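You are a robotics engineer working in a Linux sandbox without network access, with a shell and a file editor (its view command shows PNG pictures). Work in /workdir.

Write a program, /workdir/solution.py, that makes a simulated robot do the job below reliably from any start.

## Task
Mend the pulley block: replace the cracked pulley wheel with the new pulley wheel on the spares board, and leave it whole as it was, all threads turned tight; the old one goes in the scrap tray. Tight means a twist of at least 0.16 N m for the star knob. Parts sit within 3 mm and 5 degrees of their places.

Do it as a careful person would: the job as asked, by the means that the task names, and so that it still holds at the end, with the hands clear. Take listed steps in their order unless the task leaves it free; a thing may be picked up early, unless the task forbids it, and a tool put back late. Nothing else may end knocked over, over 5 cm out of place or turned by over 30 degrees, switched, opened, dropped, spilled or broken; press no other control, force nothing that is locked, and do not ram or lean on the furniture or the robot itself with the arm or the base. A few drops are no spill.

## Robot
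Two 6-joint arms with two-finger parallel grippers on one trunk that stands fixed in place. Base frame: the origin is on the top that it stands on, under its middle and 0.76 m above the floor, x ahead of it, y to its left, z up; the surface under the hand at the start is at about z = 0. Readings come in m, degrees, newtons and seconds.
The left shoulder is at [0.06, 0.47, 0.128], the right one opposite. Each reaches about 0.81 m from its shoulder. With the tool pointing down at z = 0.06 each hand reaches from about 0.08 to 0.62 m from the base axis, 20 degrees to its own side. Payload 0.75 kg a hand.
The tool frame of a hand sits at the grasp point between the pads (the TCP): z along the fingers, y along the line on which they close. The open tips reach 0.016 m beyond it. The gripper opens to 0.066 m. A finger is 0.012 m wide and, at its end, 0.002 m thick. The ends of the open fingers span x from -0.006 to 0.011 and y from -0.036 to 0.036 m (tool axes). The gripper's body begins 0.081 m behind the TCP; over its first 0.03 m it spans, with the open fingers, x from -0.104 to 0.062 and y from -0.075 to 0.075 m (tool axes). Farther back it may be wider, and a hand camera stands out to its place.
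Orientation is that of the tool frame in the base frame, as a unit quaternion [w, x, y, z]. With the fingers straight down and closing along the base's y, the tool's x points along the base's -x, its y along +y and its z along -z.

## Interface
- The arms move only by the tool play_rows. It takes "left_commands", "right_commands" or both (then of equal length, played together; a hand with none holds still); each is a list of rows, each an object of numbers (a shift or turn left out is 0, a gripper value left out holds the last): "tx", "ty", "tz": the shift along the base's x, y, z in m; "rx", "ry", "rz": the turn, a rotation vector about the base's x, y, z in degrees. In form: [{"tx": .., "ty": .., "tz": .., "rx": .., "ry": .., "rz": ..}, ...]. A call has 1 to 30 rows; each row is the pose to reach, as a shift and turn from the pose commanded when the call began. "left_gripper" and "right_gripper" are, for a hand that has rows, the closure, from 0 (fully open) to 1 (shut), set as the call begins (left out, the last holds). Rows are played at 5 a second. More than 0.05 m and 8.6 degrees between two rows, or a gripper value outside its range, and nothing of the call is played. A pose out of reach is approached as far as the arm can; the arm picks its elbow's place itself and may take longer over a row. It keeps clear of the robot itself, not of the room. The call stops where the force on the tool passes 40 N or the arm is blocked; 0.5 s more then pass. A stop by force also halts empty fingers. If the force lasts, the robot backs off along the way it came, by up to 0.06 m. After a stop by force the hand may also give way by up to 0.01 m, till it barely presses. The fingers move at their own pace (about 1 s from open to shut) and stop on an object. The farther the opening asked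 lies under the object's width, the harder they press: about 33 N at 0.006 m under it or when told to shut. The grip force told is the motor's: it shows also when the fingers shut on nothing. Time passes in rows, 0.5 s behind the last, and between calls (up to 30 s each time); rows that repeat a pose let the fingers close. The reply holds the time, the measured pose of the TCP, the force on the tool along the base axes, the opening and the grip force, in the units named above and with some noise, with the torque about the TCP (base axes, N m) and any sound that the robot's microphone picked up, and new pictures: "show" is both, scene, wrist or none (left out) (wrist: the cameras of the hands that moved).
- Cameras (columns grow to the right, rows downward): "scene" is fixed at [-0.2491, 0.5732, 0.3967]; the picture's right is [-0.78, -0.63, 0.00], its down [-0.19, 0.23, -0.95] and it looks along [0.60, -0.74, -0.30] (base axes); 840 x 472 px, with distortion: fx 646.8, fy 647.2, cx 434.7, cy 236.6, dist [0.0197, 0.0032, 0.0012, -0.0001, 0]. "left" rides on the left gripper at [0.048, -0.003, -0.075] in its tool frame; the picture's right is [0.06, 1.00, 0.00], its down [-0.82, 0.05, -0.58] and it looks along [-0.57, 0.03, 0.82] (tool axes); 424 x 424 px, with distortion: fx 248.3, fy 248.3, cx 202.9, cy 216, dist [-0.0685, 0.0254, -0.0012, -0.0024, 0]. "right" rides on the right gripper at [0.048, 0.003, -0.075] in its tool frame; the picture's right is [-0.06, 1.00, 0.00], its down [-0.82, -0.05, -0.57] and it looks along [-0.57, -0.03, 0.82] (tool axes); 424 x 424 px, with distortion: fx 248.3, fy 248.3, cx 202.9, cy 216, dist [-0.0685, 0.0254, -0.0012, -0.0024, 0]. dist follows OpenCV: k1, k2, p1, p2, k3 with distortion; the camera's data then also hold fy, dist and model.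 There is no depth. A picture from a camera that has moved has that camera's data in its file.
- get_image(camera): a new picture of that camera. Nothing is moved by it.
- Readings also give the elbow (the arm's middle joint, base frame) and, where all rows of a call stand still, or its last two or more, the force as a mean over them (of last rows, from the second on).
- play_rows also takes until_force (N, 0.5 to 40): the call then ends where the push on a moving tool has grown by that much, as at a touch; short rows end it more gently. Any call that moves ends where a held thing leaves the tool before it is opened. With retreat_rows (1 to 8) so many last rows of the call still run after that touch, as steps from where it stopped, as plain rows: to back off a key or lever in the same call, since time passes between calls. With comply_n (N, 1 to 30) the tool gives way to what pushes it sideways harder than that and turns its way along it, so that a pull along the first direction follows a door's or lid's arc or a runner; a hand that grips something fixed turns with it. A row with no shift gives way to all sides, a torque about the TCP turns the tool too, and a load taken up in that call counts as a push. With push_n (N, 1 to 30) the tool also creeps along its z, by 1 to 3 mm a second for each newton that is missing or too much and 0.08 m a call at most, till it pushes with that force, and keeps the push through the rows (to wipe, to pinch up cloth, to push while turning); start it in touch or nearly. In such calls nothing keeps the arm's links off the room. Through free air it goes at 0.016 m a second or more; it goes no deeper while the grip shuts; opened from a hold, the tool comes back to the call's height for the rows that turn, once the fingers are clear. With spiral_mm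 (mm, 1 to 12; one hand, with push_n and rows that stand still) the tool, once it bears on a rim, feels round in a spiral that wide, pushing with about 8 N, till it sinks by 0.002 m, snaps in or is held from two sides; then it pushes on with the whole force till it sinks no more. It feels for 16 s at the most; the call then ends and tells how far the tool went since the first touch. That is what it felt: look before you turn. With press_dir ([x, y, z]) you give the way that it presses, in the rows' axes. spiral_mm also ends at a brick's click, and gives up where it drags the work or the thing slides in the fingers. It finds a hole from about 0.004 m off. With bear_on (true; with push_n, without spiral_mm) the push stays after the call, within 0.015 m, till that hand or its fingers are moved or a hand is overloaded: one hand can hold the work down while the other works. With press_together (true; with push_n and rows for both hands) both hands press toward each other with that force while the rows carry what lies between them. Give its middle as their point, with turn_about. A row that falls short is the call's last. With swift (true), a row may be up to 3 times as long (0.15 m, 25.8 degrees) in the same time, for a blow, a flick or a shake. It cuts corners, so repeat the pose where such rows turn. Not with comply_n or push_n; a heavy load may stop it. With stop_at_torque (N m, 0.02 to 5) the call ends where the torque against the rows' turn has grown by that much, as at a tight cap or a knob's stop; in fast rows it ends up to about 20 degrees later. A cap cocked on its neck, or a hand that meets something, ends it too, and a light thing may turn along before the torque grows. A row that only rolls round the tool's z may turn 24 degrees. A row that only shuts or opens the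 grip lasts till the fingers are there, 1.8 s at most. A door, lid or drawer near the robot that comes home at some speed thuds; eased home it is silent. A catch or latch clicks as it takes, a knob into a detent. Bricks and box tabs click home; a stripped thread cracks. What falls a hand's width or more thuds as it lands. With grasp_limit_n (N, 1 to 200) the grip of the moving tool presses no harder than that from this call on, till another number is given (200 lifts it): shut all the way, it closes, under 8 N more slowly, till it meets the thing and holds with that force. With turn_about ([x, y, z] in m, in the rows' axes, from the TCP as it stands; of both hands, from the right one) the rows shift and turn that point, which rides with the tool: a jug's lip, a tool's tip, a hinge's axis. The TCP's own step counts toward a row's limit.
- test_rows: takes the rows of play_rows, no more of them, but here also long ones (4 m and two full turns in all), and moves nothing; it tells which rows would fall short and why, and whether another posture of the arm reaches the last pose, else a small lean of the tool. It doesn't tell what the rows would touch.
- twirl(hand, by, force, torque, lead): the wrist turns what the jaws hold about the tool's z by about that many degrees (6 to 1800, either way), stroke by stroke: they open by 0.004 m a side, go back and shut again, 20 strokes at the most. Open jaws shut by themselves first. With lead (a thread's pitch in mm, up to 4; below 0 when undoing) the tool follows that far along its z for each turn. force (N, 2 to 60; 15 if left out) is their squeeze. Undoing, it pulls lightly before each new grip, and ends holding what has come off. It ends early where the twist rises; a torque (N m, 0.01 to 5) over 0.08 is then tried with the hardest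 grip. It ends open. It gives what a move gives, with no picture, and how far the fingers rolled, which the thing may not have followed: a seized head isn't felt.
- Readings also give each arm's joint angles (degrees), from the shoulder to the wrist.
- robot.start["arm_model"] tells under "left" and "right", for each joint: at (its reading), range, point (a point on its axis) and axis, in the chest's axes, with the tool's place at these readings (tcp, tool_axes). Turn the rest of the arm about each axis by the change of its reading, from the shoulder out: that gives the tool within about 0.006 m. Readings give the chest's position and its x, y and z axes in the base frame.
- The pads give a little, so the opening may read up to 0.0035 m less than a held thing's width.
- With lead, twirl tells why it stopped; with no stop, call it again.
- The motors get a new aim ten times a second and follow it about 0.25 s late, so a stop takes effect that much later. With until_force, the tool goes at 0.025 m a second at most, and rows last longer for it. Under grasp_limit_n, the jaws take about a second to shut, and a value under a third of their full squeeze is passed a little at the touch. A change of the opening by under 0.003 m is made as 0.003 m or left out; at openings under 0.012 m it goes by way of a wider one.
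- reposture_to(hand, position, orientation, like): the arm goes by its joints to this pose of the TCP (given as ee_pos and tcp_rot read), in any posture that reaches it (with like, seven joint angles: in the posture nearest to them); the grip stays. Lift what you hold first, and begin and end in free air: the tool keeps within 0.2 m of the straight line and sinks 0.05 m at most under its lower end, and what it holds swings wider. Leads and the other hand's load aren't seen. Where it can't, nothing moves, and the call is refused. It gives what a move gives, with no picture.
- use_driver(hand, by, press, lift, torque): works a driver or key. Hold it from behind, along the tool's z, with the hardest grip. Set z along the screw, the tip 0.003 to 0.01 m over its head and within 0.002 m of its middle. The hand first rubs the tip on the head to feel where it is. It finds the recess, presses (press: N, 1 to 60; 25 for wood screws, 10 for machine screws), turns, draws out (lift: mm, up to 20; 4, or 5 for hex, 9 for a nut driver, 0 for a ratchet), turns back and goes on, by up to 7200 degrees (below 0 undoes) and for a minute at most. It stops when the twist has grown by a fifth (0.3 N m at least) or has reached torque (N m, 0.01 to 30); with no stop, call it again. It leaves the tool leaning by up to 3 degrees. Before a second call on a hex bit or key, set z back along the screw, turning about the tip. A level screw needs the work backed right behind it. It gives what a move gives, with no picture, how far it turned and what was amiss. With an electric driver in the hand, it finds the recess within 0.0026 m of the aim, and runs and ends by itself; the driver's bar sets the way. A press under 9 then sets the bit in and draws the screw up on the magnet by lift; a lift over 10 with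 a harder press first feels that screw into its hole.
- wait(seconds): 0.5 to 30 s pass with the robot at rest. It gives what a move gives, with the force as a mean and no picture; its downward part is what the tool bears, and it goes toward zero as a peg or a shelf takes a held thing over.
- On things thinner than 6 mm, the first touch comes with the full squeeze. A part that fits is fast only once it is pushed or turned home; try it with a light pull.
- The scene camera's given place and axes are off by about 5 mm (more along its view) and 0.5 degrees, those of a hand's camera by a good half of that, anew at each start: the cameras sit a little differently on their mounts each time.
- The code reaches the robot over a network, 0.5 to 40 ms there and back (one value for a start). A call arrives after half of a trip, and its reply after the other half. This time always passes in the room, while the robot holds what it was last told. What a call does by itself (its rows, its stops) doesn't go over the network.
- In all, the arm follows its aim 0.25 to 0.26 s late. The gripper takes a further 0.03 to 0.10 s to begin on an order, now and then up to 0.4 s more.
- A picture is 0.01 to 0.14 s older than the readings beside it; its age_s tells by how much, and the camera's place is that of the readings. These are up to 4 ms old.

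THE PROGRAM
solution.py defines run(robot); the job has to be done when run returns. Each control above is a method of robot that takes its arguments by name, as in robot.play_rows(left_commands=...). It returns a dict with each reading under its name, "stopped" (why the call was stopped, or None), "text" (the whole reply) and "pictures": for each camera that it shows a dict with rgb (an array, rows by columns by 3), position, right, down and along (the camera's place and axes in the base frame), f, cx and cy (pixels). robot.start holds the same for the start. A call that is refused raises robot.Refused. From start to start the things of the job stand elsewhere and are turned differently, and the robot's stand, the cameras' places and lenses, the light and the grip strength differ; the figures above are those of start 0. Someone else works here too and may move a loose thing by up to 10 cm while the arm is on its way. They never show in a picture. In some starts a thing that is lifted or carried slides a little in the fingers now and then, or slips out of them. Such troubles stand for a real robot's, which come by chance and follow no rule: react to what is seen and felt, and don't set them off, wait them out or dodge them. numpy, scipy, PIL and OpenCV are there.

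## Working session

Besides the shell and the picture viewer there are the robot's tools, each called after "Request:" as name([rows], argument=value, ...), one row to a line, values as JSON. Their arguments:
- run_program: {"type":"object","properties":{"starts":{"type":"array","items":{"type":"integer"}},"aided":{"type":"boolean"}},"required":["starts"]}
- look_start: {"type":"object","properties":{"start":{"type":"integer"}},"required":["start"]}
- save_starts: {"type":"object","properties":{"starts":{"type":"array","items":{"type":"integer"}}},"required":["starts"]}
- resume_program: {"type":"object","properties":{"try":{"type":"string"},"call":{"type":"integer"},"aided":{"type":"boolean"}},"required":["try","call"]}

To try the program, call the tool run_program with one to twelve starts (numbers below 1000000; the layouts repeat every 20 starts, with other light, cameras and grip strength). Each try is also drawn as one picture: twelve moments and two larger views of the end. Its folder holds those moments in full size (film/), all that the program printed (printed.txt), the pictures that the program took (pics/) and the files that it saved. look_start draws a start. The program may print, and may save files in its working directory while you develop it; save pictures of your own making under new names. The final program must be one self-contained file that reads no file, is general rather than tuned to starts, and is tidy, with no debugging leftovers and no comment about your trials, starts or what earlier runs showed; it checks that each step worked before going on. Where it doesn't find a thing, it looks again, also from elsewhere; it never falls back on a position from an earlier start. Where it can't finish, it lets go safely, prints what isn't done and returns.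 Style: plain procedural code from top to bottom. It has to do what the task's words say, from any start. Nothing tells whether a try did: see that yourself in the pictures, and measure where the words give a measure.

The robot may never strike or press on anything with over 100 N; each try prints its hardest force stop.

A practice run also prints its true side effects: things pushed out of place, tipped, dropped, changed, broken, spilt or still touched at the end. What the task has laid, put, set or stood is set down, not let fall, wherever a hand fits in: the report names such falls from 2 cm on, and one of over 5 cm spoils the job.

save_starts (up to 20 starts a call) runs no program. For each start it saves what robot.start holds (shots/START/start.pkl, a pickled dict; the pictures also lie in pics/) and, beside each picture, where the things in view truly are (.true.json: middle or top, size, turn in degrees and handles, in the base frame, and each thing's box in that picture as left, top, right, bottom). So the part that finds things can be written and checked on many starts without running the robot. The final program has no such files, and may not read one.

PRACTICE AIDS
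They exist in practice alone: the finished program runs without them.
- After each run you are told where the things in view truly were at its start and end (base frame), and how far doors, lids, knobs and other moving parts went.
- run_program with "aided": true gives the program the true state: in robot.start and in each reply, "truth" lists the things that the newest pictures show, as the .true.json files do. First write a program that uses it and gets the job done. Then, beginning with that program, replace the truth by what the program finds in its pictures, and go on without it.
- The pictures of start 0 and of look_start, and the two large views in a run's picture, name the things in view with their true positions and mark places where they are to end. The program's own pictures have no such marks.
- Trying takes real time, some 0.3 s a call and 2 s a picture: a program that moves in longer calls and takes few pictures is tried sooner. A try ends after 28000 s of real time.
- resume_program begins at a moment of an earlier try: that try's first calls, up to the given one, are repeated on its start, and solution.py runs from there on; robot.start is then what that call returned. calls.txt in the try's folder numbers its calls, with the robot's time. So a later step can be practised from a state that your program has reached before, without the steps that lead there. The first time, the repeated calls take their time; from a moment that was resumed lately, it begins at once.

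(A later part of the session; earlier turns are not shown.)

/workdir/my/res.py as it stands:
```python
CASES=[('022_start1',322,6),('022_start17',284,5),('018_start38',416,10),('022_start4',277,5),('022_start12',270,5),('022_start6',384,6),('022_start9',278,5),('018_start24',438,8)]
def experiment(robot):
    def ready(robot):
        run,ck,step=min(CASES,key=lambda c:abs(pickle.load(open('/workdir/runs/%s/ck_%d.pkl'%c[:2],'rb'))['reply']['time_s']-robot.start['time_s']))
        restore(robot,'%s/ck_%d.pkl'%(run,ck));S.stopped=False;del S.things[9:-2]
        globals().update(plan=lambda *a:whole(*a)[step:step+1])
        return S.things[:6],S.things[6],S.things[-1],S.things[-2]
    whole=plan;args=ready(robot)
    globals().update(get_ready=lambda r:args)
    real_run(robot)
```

View /workdir/my/z.png

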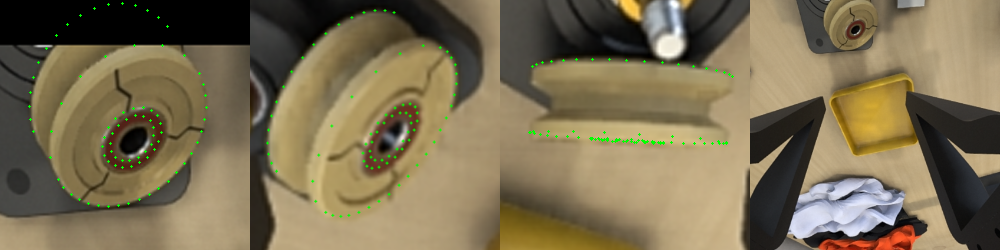

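```bash
cd /workdir && wc -l src/*.py && cat mk.sh && cat my/r2.sh
```

```text
  268 src/a_geom.py
  122 src/b_fit.py
  220 src/c_move.py
  136 src/d_block.py
  255 src/e_parts.py
   70 src/f_bench.py
  327 src/g_handle.py
  114 src/h_knob.py
  178 src/z_run.py
 1690 total
#!/bin/sh
# mk.sh EXPERIMENT.py : dev build
cd /workdir; cat src/[a-z]_*.py my/dev.py $1 > solution.py; python3 -m py_compile solution.py
#!/bin/sh
# r2.sh : dev build that resumes at find_dropped checkpoints; picks the checkpoint by the robot's time
cd /workdir; cat > my/res.py <<G
CASES=$1
def experiment(robot):
    def ready(robot):
        run,ck,step=min(CASES,key=lambda c:abs(pickle.load(open('/workdir/runs/%s/ck_%d.pkl'%c[:2],'rb'))['reply']['time_s']-robot.start['time_s']))
        restore(robot,'%s/ck_%d.pkl'%(run,ck));S.stopped=False;del S.things[9:-2]
        globals().update(plan=lambda *a:whole(*a)[step:step+1])
        return S.things[:6],S.things[6],S.things[-1],S.things[-2]
    whole=plan;args=ready(robot)
    globals().update(get_ready=lambda r:args)
    real_run(robot)
G
./mk.sh my/res.py
```

```bash
cd /workdir && cat src/a_geom.py src/b_fit.py
```

```text
import itertools
import types

import cv2
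import numpy as np
from scipy.optimize import least_squares
from scipy.spatial.transform import Rotation

MM = 0.001
UP = np.array([0.0, 0.0, 1.0])
JOINTS = [0, 1, 3, 4, 5, 6]

JAW = 0.066  # widest opening of the fingers
TIP = 0.0173  # from the TCP to the fingertips
CARRY = 0.125  # height of the TCP at which a held part clears the block

# The block, in its own frame: x runs through both studs, z up from the bench.
BASE_HALF = (0.115, 0.045)
BASE_TOP = 0.012
STUD_X = 0.05
STUD_SHOULDER = 0.062
STUD_TOP = 0.076
KNOB_FOOT = 0.0665
PITCH = 0.00125

S = types.SimpleNamespace()  # what the program knows at the moment


class Trouble(Exception):
    """A step did not work and cannot be repeated."""


class Slipped(Trouble):
    """The held part has left the fingers."""


# ---------------------------------------------------------------- geometry

def pose(rot=None, pos=(0, 0, 0)):
    out = np.eye(4)
    if rot is not None:
        out[:3, :3] = rot
    out[:3, 3] = pos
    return out


def turn(vector):
    return cv2.Rodrigues(np.asarray(vector, float))[0]


def yaw(degrees):
    return turn(UP * np.radians(degrees))


def twist(six):
    return pose(turn(six[3:]), six[:3])


def inv(a):
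    return pose(a[:3, :3].T, -a[:3, :3].T @ a[:3, 3])


def apply(a, points):
    return np.asarray(points) @ a[:3, :3].T + a[:3, 3]


def shifted(a, by):
    return pose(a[:3, :3], a[:3, 3] + by)


def at_height(a, z):
    return shifted(a, (z - a[2, 3]) * UP)


def gap(a, b):
    """Shift and turn (base axes) that take pose b to pose a."""
    return np.r_[a[:3, 3] - b[:3, 3], Rotation.from_matrix(a[:3, :3] @ b[:3, :3].T).as_rotvec()]


def norm(v):
    return float(np.linalg.norm(v))


def heading(v):
    return float(np.degrees(np.arctan2(v[1], v[0])))


def wrapped(angle, period=360.0):
    return (angle + period / 2) % period - period / 2


def bearing(a):
    return heading(a[:3, 0])


def upright(position, head):
    return pose(yaw(head), position)


def tilt(a):
    return float(np.degrees(np.arccos(np.clip(a[2, 2], -1, 1))))


def pointing_down(head, lean=0.0):
    """Fingers down, camera facing the given heading; lean swings the fingertips that way."""
    return yaw(head) @ turn([0, -np.radians(lean), 0]) @ np.diag([-1.0, 1.0, -1.0])


def ring(radius, z, x=0.0, y=0.0, count=24):
    a = np.linspace(0, 2 * np.pi, count, endpoint=False)
    return np.c_[x + radius * np.cos(a), y + radius * np.sin(a), np.full(count, z)]


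def cylinder(radius, low, high, x=0.0):
    return np.r_[ring(radius, low, x), ring(radius, high, x)]


def box(half_x, half_y, low, high):
    return np.array([[x, y, z] for x in (-half_x, half_x) for y in (-half_y, half_y) for z in (low, high)])


def from_axis(points, at, half):
    """Level distance of points from a line that runs that far either way along a pose's x."""
    local = apply(inv(upright(at[:3, 3], bearing(at))), points)
    return np.hypot(np.maximum(np.abs(local[..., 0]) - half, 0), local[..., 1])


# ---------------------------------------------------------------- the arm's model

def read_arm_model(start):
    model = start["arm_model"]["right"]
    chest = np.array(start["chest position"])
    axes = np.array(model["axis"])[JOINTS]
    S.axes = axes / np.linalg.norm(axes, axis=1)[:, None]
    S.points = np.array(model["point"])[JOINTS] + chest
    S.at = np.array(model["at"])[JOINTS]
    S.limits = np.array(model["range"])[JOINTS]
    S.tool = pose(Rotation.from_matrix(np.array(model["tool_axes"]).T).as_matrix(), model["tcp"] + chest)


def chain(q):
    """Tool pose, joint axes and points on them at the joint angles q."""
    total, axes, points = np.eye(4), [], []
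    for axis, point, angle in zip(S.axes, S.points, np.radians(q - S.at)):
        axes.append(total[:3, :3] @ axis)
        points.append(apply(total, point))
        rot = turn(axis * angle)
        total = total @ pose(rot, point - rot @ point)
    return total @ S.tool, np.array(axes), np.array(points)


def solve_joints(target, q):
    q = np.array(q, float)
    for _ in range(60):
        tool, axes, points = chain(q)
        jac = np.r_[np.cross(axes, tool[:3, 3] - points).T, axes.T]
        step = np.linalg.solve(jac.T @ jac + 1e-6 * np.eye(6), jac.T @ gap(target, tool))
        size = np.abs(step).max()
        q += np.degrees(step) * min(1.0, 0.3 / (size + 1e-12))
        if size < 1e-6:
            break
    return q


def read_pose(reply):
    w, x, y, z = reply["right_tcp_rot"]
    return pose(Rotation.from_quat([x, y, z, w]).as_matrix(), reply["right_ee_pos"])


def read_joints(reply):
    return solve_joints(read_pose(reply), np.array(reply["right_joint angles"])[JOINTS])


def levers(q):
    """The lever on which the hand's weight bends each joint, in metres."""
    tool, axes, points = chain(q)
    return np.einsum("ij,ij->i", np.cross(apply(tool, [0.01, 0, -0.12]) - points, -UP), axes)


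def joint_errors(lever, cal):
    """True joint angles less the read ones: a zero error and a bend under load."""
    return cal[:6] + cal[6:12] * lever


def true_pose(q):
    return chain(q + joint_errors(levers(q), S.cal))[0]


def joints_for(target, near):
    q = solve_joints(target, near)
    return q - joint_errors(levers(q), S.cal)


def outward(point):
    """Heading from the shoulder to a point."""
    return heading(point[:2] - S.points[0, :2])


def joints_near(target, near):
    """Joint angles for a true pose, with the wrist's roll inside its range."""
    seed = np.array(near, float)
    seed[0] = outward(target[:3, 3])
    seed[5] = wrapped(seed[0] - heading(-target[:3, 0]))
    return joints_for(target, seed)


def reachable(target):
    """Whether the joints reach a pose, with the gripper's body clear of the arm's own foot."""
    q = joints_near(target, [0, 20, 100, 0, 60, 0])
    inside = (q > S.limits[:, 0] + 4).all() and (q < S.limits[:, 1] - 4).all() and q[2] > 25
    x, y, z = chain(q)[0][:3, 3] - S.points[0] * [1, 1, 0]
    clear = z > 0.1 or np.hypot(x, y) > 0.148 + 0.042 * min(1, abs(q[5]) / 55)
    return inside and clear and norm(gap(target, true_pose(q))) < 0.005


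def first_reachable(targets):
    for target in targets:
        if reachable(target):
            return target
    raise Trouble("a place lies out of the arm's reach")


def camera_mount(cal):
    return S.nominal_mount @ twist(np.r_[cal[12:15] * MM, np.radians(cal[15:18])])


# ---------------------------------------------------------------- pictures

def camera_of(pic):
    return true_pose(pic["q"]) @ camera_mount(S.cal)


def project(pic, points):
    """Pixels of points given in the camera's frame."""
    z = np.maximum(points[..., 2], 1e-3)
    x, y = points[..., 0] / z, points[..., 1] / z
    k1, k2, p1, p2, k3 = pic["dist"]
    r = np.minimum(x * x + y * y, 2.5)
    g = 1 + r * (k1 + r * (k2 + r * k3))
    return np.stack([pic["f"] * (x * g + 2 * p1 * x * y + p2 * (r + 2 * x * x)) + pic["cx"],
                     pic["fy"] * (y * g + p1 * (r + 2 * y * y) + 2 * p2 * x * y) + pic["cy"]], -1)


def rays(pic, pixels):
    matrix = np.array([[pic["f"], 0, pic["cx"]], [0, pic["fy"], pic["cy"]], [0, 0, 1]])
    flat = cv2.undistortPoints(np.asarray(pixels, float).reshape(-1, 1, 2), matrix, np.array(pic["dist"]))
    return np.c_[flat[:, 0], np.ones(len(flat))]


def on_plane(pic, pixels, z):
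    camera = camera_of(pic)
    ray = rays(pic, pixels) @ camera[:3, :3].T
    return camera[:3, 3] + ray * ((z - camera[2, 3]) / np.minimum(ray[:, 2], -1e-3))[:, None]


def sample(image, pixels, fill=None):
    maps = np.clip(pixels, -99, 9999).astype(np.float32).reshape(len(pixels), -1, 2)
    border = cv2.BORDER_REPLICATE if fill is None else cv2.BORDER_CONSTANT
    out = cv2.remap(image, maps, None, cv2.INTER_LINEAR, borderMode=border, borderValue=fill or 0)
    return out.reshape(pixels.shape[:-1] + image.shape[2:])


def paint(mask, pic, points):
    """Marks the outline of a convex body, given by points in the camera's frame."""
    points = points[points[:, 2] > 0.005]
    if len(points) > 2:
        pixels = np.clip(project(pic, points), -3000, 3000)
        cv2.fillConvexPoly(mask, cv2.convexHull(np.round(pixels).astype(np.int32)), 1)


# ---------------------------------------------------------------- outlines

# One finger in the tool's frame, with y counted outward from its pad.
FINGER = np.array([[9, 0, 16], [-1, 0, 16], [9, 2, 16], [-1, 2, 16], [-7, 1, -21], [11.5, 1, -21], [11, 20, -21],
                   [-7, 20, -21], [-13, 2, -70], [13, 2, -70], [13, 50, -35], [13, 40, -70]]) * MM
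FINGER_SLIDE = np.array([[x, y, z] for x in (-12, 15) for y in (22, 75) for z in (-36, -60)]) * MM


def hidden(pic, bodies=()):
    """Mask of what the fingers and the given convex bodies (points in the base frame) cover."""
    mask = np.zeros(pic["rgb"].shape[:2], np.uint8)
    from_tool = inv(camera_mount(S.cal))
    for side in (1, -1):
        for shape in (FINGER, FINGER_SLIDE):
            paint(mask, pic, apply(from_tool, (shape + [0, pic["opening"] / 2, 0]) * [1, side, 1]))
    from_base = inv(camera_of(pic))
    for body in bodies:
        paint(mask, pic, apply(from_base, body))
    mask[[0, -1]] = 1
    mask[:, [0, -1]] = 1
    return cv2.dilate(mask, np.ones((3, 3), np.uint8))


def edges(points, along, outward, foot=None):
    """Rows of an outline: point, direction, outward side, and the height at which the edge shows
    when its wall faces the camera."""
    return np.c_[points, along, outward, points[:, 2] if foot is None else np.full(len(points), foot)]


def edge_line(a, b, count, outward, foot=None):
    a, b = np.array(a, float), np.array(b, float)
    points = a + np.linspace(0, 1, count)[:, None] * (b - a)
    return edges(points, np.tile((b - a) / norm(b - a), (count, 1)), np.tile(outward, (count, 1)), foot)


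def edge_ring(radius, z, count, x=0.0, y=0.0, foot=None):
    out = ring(1.0, 0.0, count=count)
    return edges(ring(radius, z, x, y, count), np.cross(UP, out), out, foot)


def edge_box(half_x, half_y, z, step, corner, foot=None):
    """A rectangle with round corners."""
    x, y = half_x - corner, half_y - corner
    pieces = []
    for s in (1, -1):
        pieces.append(edge_line([-x, s * half_y, z], [x, s * half_y, z], int(2 * x / step), [0, s, 0], foot))
        pieces.append(edge_line([s * half_x, -y, z], [s * half_x, y, z], int(3 * y / step), [s, 0, 0], foot))
        for t in (1, -1):
            arc = edge_ring(corner, z, 4 * int(2 * corner / step + 1), s * x, t * y, foot)
            pieces.append(arc[(s * arc[:, 6] > 0.1) & (t * arc[:, 7] > 0.1)])
    return np.concatenate(pieces)


def facing(outline, eye):
    """The points of an outline as they show from one or many places given in its own frame."""
    toward = ((eye[..., None, :] - outline[:, :3]) * outline[:, 6:9]).sum(-1) > 0
    return outline[:, :3] + (toward * (outline[:, 9] - outline[:, 2]))[..., None] * UP


def measure_edges(view, seen, outline, reach, contrast):
    """Looks across the projected outline for the steepest change of a colour image, or for the
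    steepest outward rise of a grey one."""
    pic, image, mask = view
    points = facing(outline, inv(seen)[:3, 3])
    pixels = project(pic, apply(seen, points))
    along = project(pic, apply(seen, points + 1e-4 * outline[:, 3:6])) - pixels
    across = project(pic, apply(seen, points + 1e-4 * outline[:, 6:9])) - pixels
    normal = np.c_[along[:, 1], -along[:, 0]] / (np.linalg.norm(along, axis=1)[:, None] + 1e-12)
    normal *= np.where((normal * across).sum(1) < 0, -1, 1)[:, None]
    steps = np.arange(-reach - 1, reach + 1.01, 0.25)
    lines = pixels[:, None] + steps[None, :, None] * normal[:, None]
    profile = sample(image, lines)
    rise = profile[:, 6:] - profile[:, :-6]
    if rise.ndim == 3:
        rise = np.linalg.norm(rise, axis=2)
    rise[sample(mask, lines[:, 3:-3], fill=1) > 0] = 0
    steps, rows = steps[3:-3], np.arange(len(outline))
    best = np.clip((rise * (1 - 0.5 * (steps / (reach + 1)) ** 2)).argmax(1), 1, len(steps) - 2)
    before, peak, after = rise[rows, best - 1], rise[rows, best], rise[rows, best + 1]
    offset = steps[best] + 0.125 * np.clip((before - after) / np.minimum(before - 2 * peak + after, -1e-6), -4, 4)
    visible = sample(mask, pixels, fill=1) == 0
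    found = visible & (peak > contrast) & (np.minimum(before, after) > 0) & (np.abs(offset) < reach)
    return points[found], (pixels + offset[:, None] * normal)[found], normal[found], int(visible.sum())


def fit_outline(view, outline, guess, spread, reaches, contrast=5):
    """Fits a thing's pose to the edges in a view: a picture, the image to search and a mask.

    spread says how far (mm and degrees, in the thing's axes) the pose may be off the guess.
    """
    spread = np.r_[np.array(spread[:3]) * MM, np.radians(spread[3:])]
    seen, six = inv(camera_of(view[0])) @ guess, np.zeros(6)
    for reach in reaches:
        points, goal, normal, visible = measure_edges(view, seen @ twist(six), outline, reach, contrast)

        def misfit(x):
            return ((project(view[0], apply(seen @ twist(x), points)) - goal) * normal).sum(1)

        for _ in range(4):
            miss = misfit(six)
            jac = np.stack([(misfit(six + 1e-6 * e) - miss) / 1e-6 for e in np.eye(6)], 1)
            scale = max(0.4, reach / 4)
            weight = 1 / (1 + (miss / scale) ** 2) / (2 * scale) ** 2
            info = (jac * weight[:, None]).T @ jac
            six -= np.linalg.solve(info + np.diag(spread ** -2), jac.T @ (weight * miss) + six / spread ** 2)
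    good = int((np.abs(misfit(six)) < 0.8).sum())
    return types.SimpleNamespace(at=guess @ twist(six), info=info, good=good, share=good / max(1, visible))


def smooth(pic):
    return cv2.GaussianBlur(pic["rgb"].astype(np.float32), (0, 0), 0.9)


def colours(pic):
    """The picture, with its dark tones lifted."""
    return cv2.GaussianBlur(np.sqrt(pic["rgb"].astype(np.float32) * 255), (0, 0), 0.6)


def brightness(pic):
    return cv2.GaussianBlur(pic["rgb"][..., 0].astype(np.float32), (0, 0), 0.6)
```

```bash
cd /workdir && cat src/c_move.py src/d_block.py
```

```text
# ---------------------------------------------------------------- moving

PRELOAD = np.array([0.5, 0.5, 0.8, 0.7, 0.8, 0.7])  # run-up of each joint before a fine stop, degrees


def note(reply):
    S.reply, S.q = reply, read_joints(reply)
    S.stopped = bool(reply["stopped"]) or "out of reach" in reply["text"]
    if S.stopped:
        restart_aim()
    if S.held and opening() < S.held.kind.width - 0.008:
        raise Slipped("the %s has slipped" % S.held.kind.name)


def hand():
    return true_pose(S.q)


def opening():
    return S.reply["right_finger_gap"]


def row_of(six):
    return dict(zip(("tx", "ty", "tz", "rx", "ry", "rz"), map(float, np.r_[six[:3], np.degrees(six[3:])])))


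def lag_terms(q, sides):
    """How far the aim must lead the joints is these terms times S.lag: each joint's sag, its friction
    on the side that it came from, and the offset (mm, degrees) of the robot's aim from ours."""
    tool, axes, points = chain(q)
    back = np.linalg.pinv(np.r_[np.cross(axes, tool[:3, 3] - points).T, axes.T], 1e-3)
    return np.c_[np.eye(6), np.diag(sides), np.degrees(back[:, :3]) * MM, back[:, 3:] @ tool[:3, :3]]


def learn_lag():
    """One step of a Kalman filter, after the arm has come to rest in free air."""
    terms = lag_terms(S.q, S.sides)
    gain = S.lag_cover @ terms.T @ np.linalg.inv(terms @ S.lag_cover @ terms.T + np.eye(6) * 0.13 ** 2)
    S.lag = S.lag + gain @ np.clip(S.aim - S.q - terms @ S.lag, -1.5, 1.5)
    S.lag_cover = S.lag_cover - gain @ terms @ S.lag_cover


def doubt_lag(sag):
    S.lag_cover = S.lag_cover + np.diag(np.r_[sag * np.array([0.4, 1, 1, 0.4, 0.6, 0.4]), [sag / 8] * 6, [0] * 6] ** 2)


def restart_aim():
    """After a stop the robot aims at where the hand stands."""
    S.goal, S.aim, S.sides = S.q.copy(), S.q.copy(), np.zeros(6)
    S.lag[12:] = 0
    S.lag_cover[12:], S.lag_cover[:, 12:] = 0, 0
    S.lag_cover[12:, 12:] = np.diag([3, 3, 4, 0.7, 0.7, 0.5]) ** 2
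    doubt_lag(0.3)


def play(path, free=True, **options):
    """Plays a path of joint angles. Returns False if the robot stopped it."""
    doubt_lag(0.08 + 0.01 * min(15, np.abs(path[-1] - S.goal)[1:5].max()))
    aims = [S.aim]
    for q in path:
        S.sides = np.clip(S.sides + (q - S.goal) / 0.08, -1, 1)
        S.goal = q
        last, aim = aims[-1], q + lag_terms(q, S.sides) @ S.lag
        step = gap(chain(aim)[0], chain(last)[0])
        rolls_only = np.abs(aim - last)[:5].max() < 0.6
        count = int(max(norm(step[:3]) / 0.045, np.degrees(norm(step[3:])) / (23.5 if rolls_only else 8))) + 1
        aims += [last + (aim - last) * (k + 1) / count for k in range(count)]
    aims = aims[1:]
    while aims:
        batch, aims = aims[:30], aims[30:]
        first = chain(S.aim)[0]
        S.aim = batch[-1]
        note(S.robot.play_rows(right_commands=[row_of(gap(chain(a)[0], first)) for a in batch], **options))
        if S.stopped:
            return False
    if free:
        learn_lag()
    return True


def line(start, target, step=0.025, ease=True):
    """Joint angles along a straight way from the joint angles start to a true pose."""
    first = true_pose(start)
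    way = gap(target, first)
    roll = joints_near(target, start)[5] - start[5]
    swing = np.radians(wrapped(heading(-target[:3, 0]) - heading(-first[:3, 0])))
    needed = np.radians(outward(target[:3, 3]) - outward(first[:3, 3]) - roll)
    swing += 2 * np.pi * np.round((needed - swing) / (2 * np.pi))
    rest = Rotation.from_matrix(turn(-swing * UP) @ target[:3, :3] @ first[:3, :3].T).as_rotvec()
    count = int(np.ceil(max(norm(way[:3]) / step, np.degrees(np.hypot(swing, norm(rest))) / 5.5, 1)))
    shares = list(np.arange(1, count + 1) / count)
    if ease and norm(way[:3]) / count > 0.004:
        shares = [0.4 / count] + shares[:-1] + [1 - 0.4 / count, 1 - 0.1 / count, 1]
    path, q = [], start
    for share in shares:
        goal = pose(turn(share * swing * UP) @ turn(share * rest) @ first[:3, :3], first[:3, 3] + share * way[:3])
        q = joints_for(goal, q)
        if norm(gap(goal, true_pose(q))) > 0.02:
            raise Trouble("the way leads out of the arm's reach")
        path.append(q)
    return path


def move(*targets, step=0.025, free=True, **options):
    path = [S.goal]
    for target in targets:
        path += line(path[-1], target, step)
    return play(path[1:] + [path[-1]], free, **options)


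def aimed():
    return true_pose(S.goal)


def travel(target, over=CARRY):
    """Goes to a pose through free air: up, across and down."""
    for attempt in range(3):
        here = aimed()
        stops = [target]
        if norm(gap(target, here)[:2]) > 0.012 or norm(gap(target, here)[3:]) > 0.3:
            height = over + 0.03 * attempt
            stops = [at_height(p, height) for p in (here, target) if p[2, 3] < height - 0.004] + stops
        if move(*stops):
            return
    raise Trouble("the arm is blocked")


def creep(z, step=0.0015):
    """Moves straight up or down where the hand may meet something; returns how far it stays short."""
    start = aimed()
    move(at_height(start, z), step=step, free=False)
    return (z - hand()[2, 3]) * np.sign(z - start[2, 3])


def feel_down(z):
    """Lowers the hand a centimetre at a time. Returns False if it meets something on the way."""
    start = aimed()[2, 3]
    return all(creep(stop, 0.003) < 0.005 for stop in np.linspace(start, z, int((start - z) / 0.01) + 2)[1:])


def measure_drag():
    """The force that the joints' friction alone shows while the hand rises here."""
    creep(aimed()[2, 3] + 0.012, 0.002)
    S.drag = -S.reply["right_ft_force"][2]


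def held_back():
    """Whether something holds the rising hand back."""
    return -S.reply["right_ft_force"][2] > S.drag + 6.5


def settle(target, within=0.5 * MM, tries=5):
    """Stops at a pose as closely as the joints allow, with each joint ready to go on downward."""
    if norm(gap(target, aimed())[:3]) > 0.005 or norm(gap(target, aimed())[3:]) > 0.1:
        move(shifted(target, 0.003 * UP))
    for attempt in range(tries):
        q = joints_near(target, S.goal)
        lower = joints_for(shifted(target, -0.01 * UP), q) - q
        run_up = PRELOAD * np.array([1, np.sign(lower[1]), np.sign(lower[2]), -1, np.sign(lower[4]), 1])
        play([q - run_up * k for k in (1, 1, 0.7, 0.45, 0.25, 0.1, 0, 0)])
        miss = gap(target, hand())
        near = max(norm(miss[:2]), abs(miss[2]) / 2) < within * (1 + 0.2 * attempt) and norm(miss[3:]) < 0.012
        if near or S.stopped:
            return


def grip(width):
    """Sets the opening; 0 shuts the fingers."""
    for _ in range(3):
        note(S.robot.play_rows(right_commands=[{}] * 3, right_gripper=float(np.clip(1 - width / JAW, 0, 1))))
        if not S.stopped:
            return


def spin(degrees, rise=0.0, rate=20, **options):
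    """Rolls the wrist alone, anticlockwise from above, while the hand rises that far."""
    count = int(abs(degrees) / rate) + 1
    start = S.goal.copy()
    end = joints_for(shifted(true_pose(start), rise * UP), start) if rise else start.copy()
    end[5] = start[5] - degrees
    return play([start + (end - start) * min(1, (k + 1) / count) for k in range(count + 1)], **options)


def measure_friction():
    """Rocks all joints to and fro, so that the filter learns how far each trails its aim."""
    middle, swing = S.goal.copy(), np.array([2.0, 2.5, -2.5, -2.0, 2.5, 2.0])
    for side in (1, -1, 1, -1):
        play([middle + swing * side * k for k in (-0.3, 0.3, 0.7, 0.9, 1, 1)])


def clear_left_arm():
    """The left arm is not needed: it goes to its own side."""
    way = np.array([0.3, 0.42, 0.28]) - S.reply["left_ee_pos"]
    if way[1] > 0:
        count = int(norm(way) / 0.03) + 2
        note(S.robot.play_rows(left_commands=[row_of(np.r_[way * (k + 1) / count, 0, 0, 0]) for k in range(count)]))


def look():
    """A picture from the hand, with the joint angles and the opening that go with it."""
    note(S.robot.play_rows(right_commands=[{}], show="wrist"))
    return dict(S.reply["pictures"]["right"], q=S.q.copy(), opening=opening())


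def start_up(robot):
    S.robot, S.held = robot, None
    read_arm_model(robot.start)
    note(robot.start)
    pic = robot.start["pictures"]["right"]
    axes = Rotation.from_matrix(np.c_[pic["right"], pic["down"], pic["along"]]).as_matrix()
    S.nominal_mount = inv(read_pose(robot.start)) @ pose(axes, pic["position"])
    S.cal = np.zeros(18)
    S.lag = np.r_[np.zeros(6), 0.14, 1.0, 0.45, 0.1, 0.25, 0.22, np.zeros(6)]
    S.lag_cover = np.diag(np.r_[0.2, 1, 1, 0.2, 1, 0.2, 0.06, 0.3, 0.2, 0.06, 0.12, 0.12, np.zeros(6)]) ** 2
    S.views, S.finger_view, S.block = [], None, None
    S.things, S.pics = [], []
    restart_aim()
    learn_lag()


# ---------------------------------------------------------------- the block and the calibration

# How far the arm's zeros, its bends and the camera's mount may be off.
CAL_SPREAD = np.array([1.5, 1, 1, 3, 3, 3, 0.01, 1.5, 1.5, 5, 5, 0.01, 3, 3, 3, 0.35, 0.35, 0.35])
BASE_OUTLINE = np.concatenate([edge_box(*BASE_HALF, BASE_TOP, 0.005, 0.0124, foot=0)] + [
    edge_ring(0.0049, BASE_TOP + 0.0006, 12, x, y) for x in (0.101, -0.101) for y in (0.028, -0.028)])
STACK = [box(0.082, 0.019, 0.05, 0.058)] + [
    cylinder(radius, low, high, x) for x in (STUD_X, -STUD_X) for radius, low, high in ((0.03, 0.02, 0.042),
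                                                                                         (0.021, 0.06, 0.093))]


def held_body(pic):
    return [apply(true_pose(pic["q"]) @ S.held.hold, S.held.kind.body)] if S.held else []


def fit_block(pic, guess, spread, reaches):
    """Fits the dark base against the brighter bench."""
    view = pic, brightness(pic), hidden(pic, [apply(guess, body) for body in STACK] + held_body(pic))
    return fit_outline(view, BASE_OUTLINE, guess, spread, reaches, 4)


def fit_block_freely(pic, guess):
    for reaches in ((14, 10, 6, 4), (4, 2.5, 2)):
        fit = fit_block(pic, guess, [20, 20, 8, 4, 4, 6], reaches)
        guess = fit.at
    return fit if fit.share > 0.62 and fit.good > 50 else None


def set_block(at):
    S.block = upright(apply(at, [0, 0, 0.05]) * [1, 1, 0], bearing(at))


def add_view(pic, fit):
    """Keeps a sighting of the block for the calibration."""
    cover = np.linalg.inv(fit.info + np.diag([1e2] * 3 + [1.0] * 3)) + np.diag([0.2 * MM] * 3 + [0.001] * 3) ** 2
    weight = np.linalg.cholesky(np.linalg.inv(cover)).T
    S.views.append((pic["q"], levers(pic["q"]), inv(camera_of(pic)) @ fit.at, weight))


def calibrate():
    """Fits the arm's errors, the camera's mount and the block's place to all sightings."""
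    def unpack(x):
        return x[:18] * CAL_SPREAD, upright([x[18] / 100, x[19] / 100, 0], x[20])

    def misfit(x):
        cal, block = unpack(x)
        mount, out = camera_mount(cal), [x[:18]]
        for q, lever, seen, weight in S.views:
            camera = chain(q + joint_errors(lever, cal))[0] @ mount
            miss = weight @ gap(inv(camera @ seen) @ block, np.eye(4))
            out.append(miss / (1 + miss @ miss / 25) ** 0.25)
        if S.finger_view is not None:
            out.append(inv(mount @ S.finger_view)[:3, 3] / (0.3 * MM))
        return np.concatenate(out)

    start = np.r_[S.cal / CAL_SPREAD, S.block[:2, 3] * 100, bearing(S.block)]
    S.cal, S.block = unpack(least_squares(misfit, start, method="lm", max_nfev=200, ftol=1e-4).x)


def fit_fingers(pics):
    """Where the open fingers stand in the camera's view tells how the camera sits on the hand."""
    pad = [0, np.mean([pic["opening"] for pic in pics]) / 2, 0]
    lines = [([7.5, 0, 16], [0.5, 0, 16], 8, [0, 0, 1]), ([-1.4, 0, 11.8], [-8.7, 0, -32], 16, [-1, 0, 0]),
             ([10, 3.4, 11.8], [10, 25, -5.5], 16, [0, 0.6, 0.8])]
    outline = np.concatenate([edge_line(np.array(a) * MM + pad, np.array(b) * MM + pad, count, side)
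                              for a, b, count, side in lines])
    outline = np.r_[outline, outline * [1, -1, 1, 1, -1, 1, 1, -1, 1, 1]]
    image = np.percentile([brightness(pic) for pic in pics], 80, axis=0).astype(np.float32)
    view = pics[0], image, np.zeros(image.shape, np.uint8)
    fit = fit_outline(view, outline, true_pose(pics[0]["q"]), [8, 8, 8, 0.05, 0.05, 0.05], (24, 12, 6, 3, 2), 8)
    if fit.share > 0.6:
        S.finger_view = inv(camera_of(pics[0])) @ fit.at


def spot_block(pic):
    """Two red knobs a stud's distance apart, with the base's outline under them."""
    rgb = smooth(pic)
    red = (rgb[..., 0] - rgb[..., 1:].max(2)) / (rgb[..., 0] + 25) > 0.36
    knobs, fits = [], []
    for contour in cv2.findContours(red.astype(np.uint8), cv2.RETR_EXTERNAL, cv2.CHAIN_APPROX_NONE)[0]:
        middle, sides, _ = cv2.minAreaRect(on_plane(pic, contour[:, 0], 0.085)[:, :2].astype(np.float32))
        if 0.024 < min(sides) and max(sides) < 0.07:
            knobs.append(np.r_[middle, 0])
    for a, b in itertools.combinations(knobs, 2):
        if abs(norm(a - b) - 2 * STUD_X) < 0.022:
            away = outward((a + b) / 2)
            fits.append(fit_block_freely(pic, upright((a + b) / 2, away + wrapped(heading(a - b) - away, 180))))
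    return max((fit for fit in fits if fit and tilt(fit.at) < 14), key=lambda fit: fit.good, default=None)


def look_at(point, head, height, lean=0.0):
    """A picture from that height over the bench, with the point clear of the fingers and what they hold."""
    aside = 0.5 * (height + 0.075) if S.held else 0
    for head, lean in [(head, lean)] + [(outward(point), more) for more in (0, 10, 20, 30, 40)]:
        back = (height + 0.075 - point[2]) * np.tan(np.radians(12 + lean)) - 0.048 + 0.075 * np.sin(np.radians(lean))
        spot = min((point - yaw(head) @ [back, side, 0] for side in (aside, -aside)), key=lambda p: abs(p[0] - 0.25))
        target = pose(pointing_down(head, lean), np.r_[spot[:2], height])
        if reachable(target):
            travel(target)
            break
    return look()


def find_block():
    for x, y, head in ((0.26, -0.16, 90), (0.26, -0.28, 90), (0.28, -0.04, 80), (0.3, -0.2, 20), (0.22, -0.36, 60)):
        pic = look_at(np.array([x, y, 0]), head, 0.27)
        fit = spot_block(pic)
        if fit:
            set_block(fit.at)
            add_view(pic, fit)
            calibrate()
            return
    raise Trouble("the pulley block was not found")


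def survey_block():
    """Looks at the block from many sides, and so learns where the hand truly is."""
    pics = []
    axis, away = bearing(S.block), outward(S.block[:3, 3])
    views = [(axis, 0, 0.2, 0), (axis, -0.03, 0.15, 14), (away + 65, 0, 0.17, 0), (away + 120, 0, 0.16, -10),
             (away + 30, 0, 0.16, -12), (away - 40, 0, 0.18, 12), (away - 90, 0, 0.15, 0), (away - 140, 0, 0.17, 0),
             (away - 70, 0, 0.23, -8), (axis, 0.06, 0.135, 0), (axis, -0.05, 0.135, 0)]
    for head, along, height, lean in views:
        pic = look_at(apply(S.block, [along, 0, 0.03]), head, height, lean)
        pics.append(pic)
        fit = fit_block_freely(pic, S.block) or spot_block(pic)
        if fit:
            add_view(pic, fit)
            calibrate()
    if len(S.views) < 7:
        raise Trouble("the pulley block could not be measured")
    fit_fingers(pics)
    calibrate()
    return pics
```

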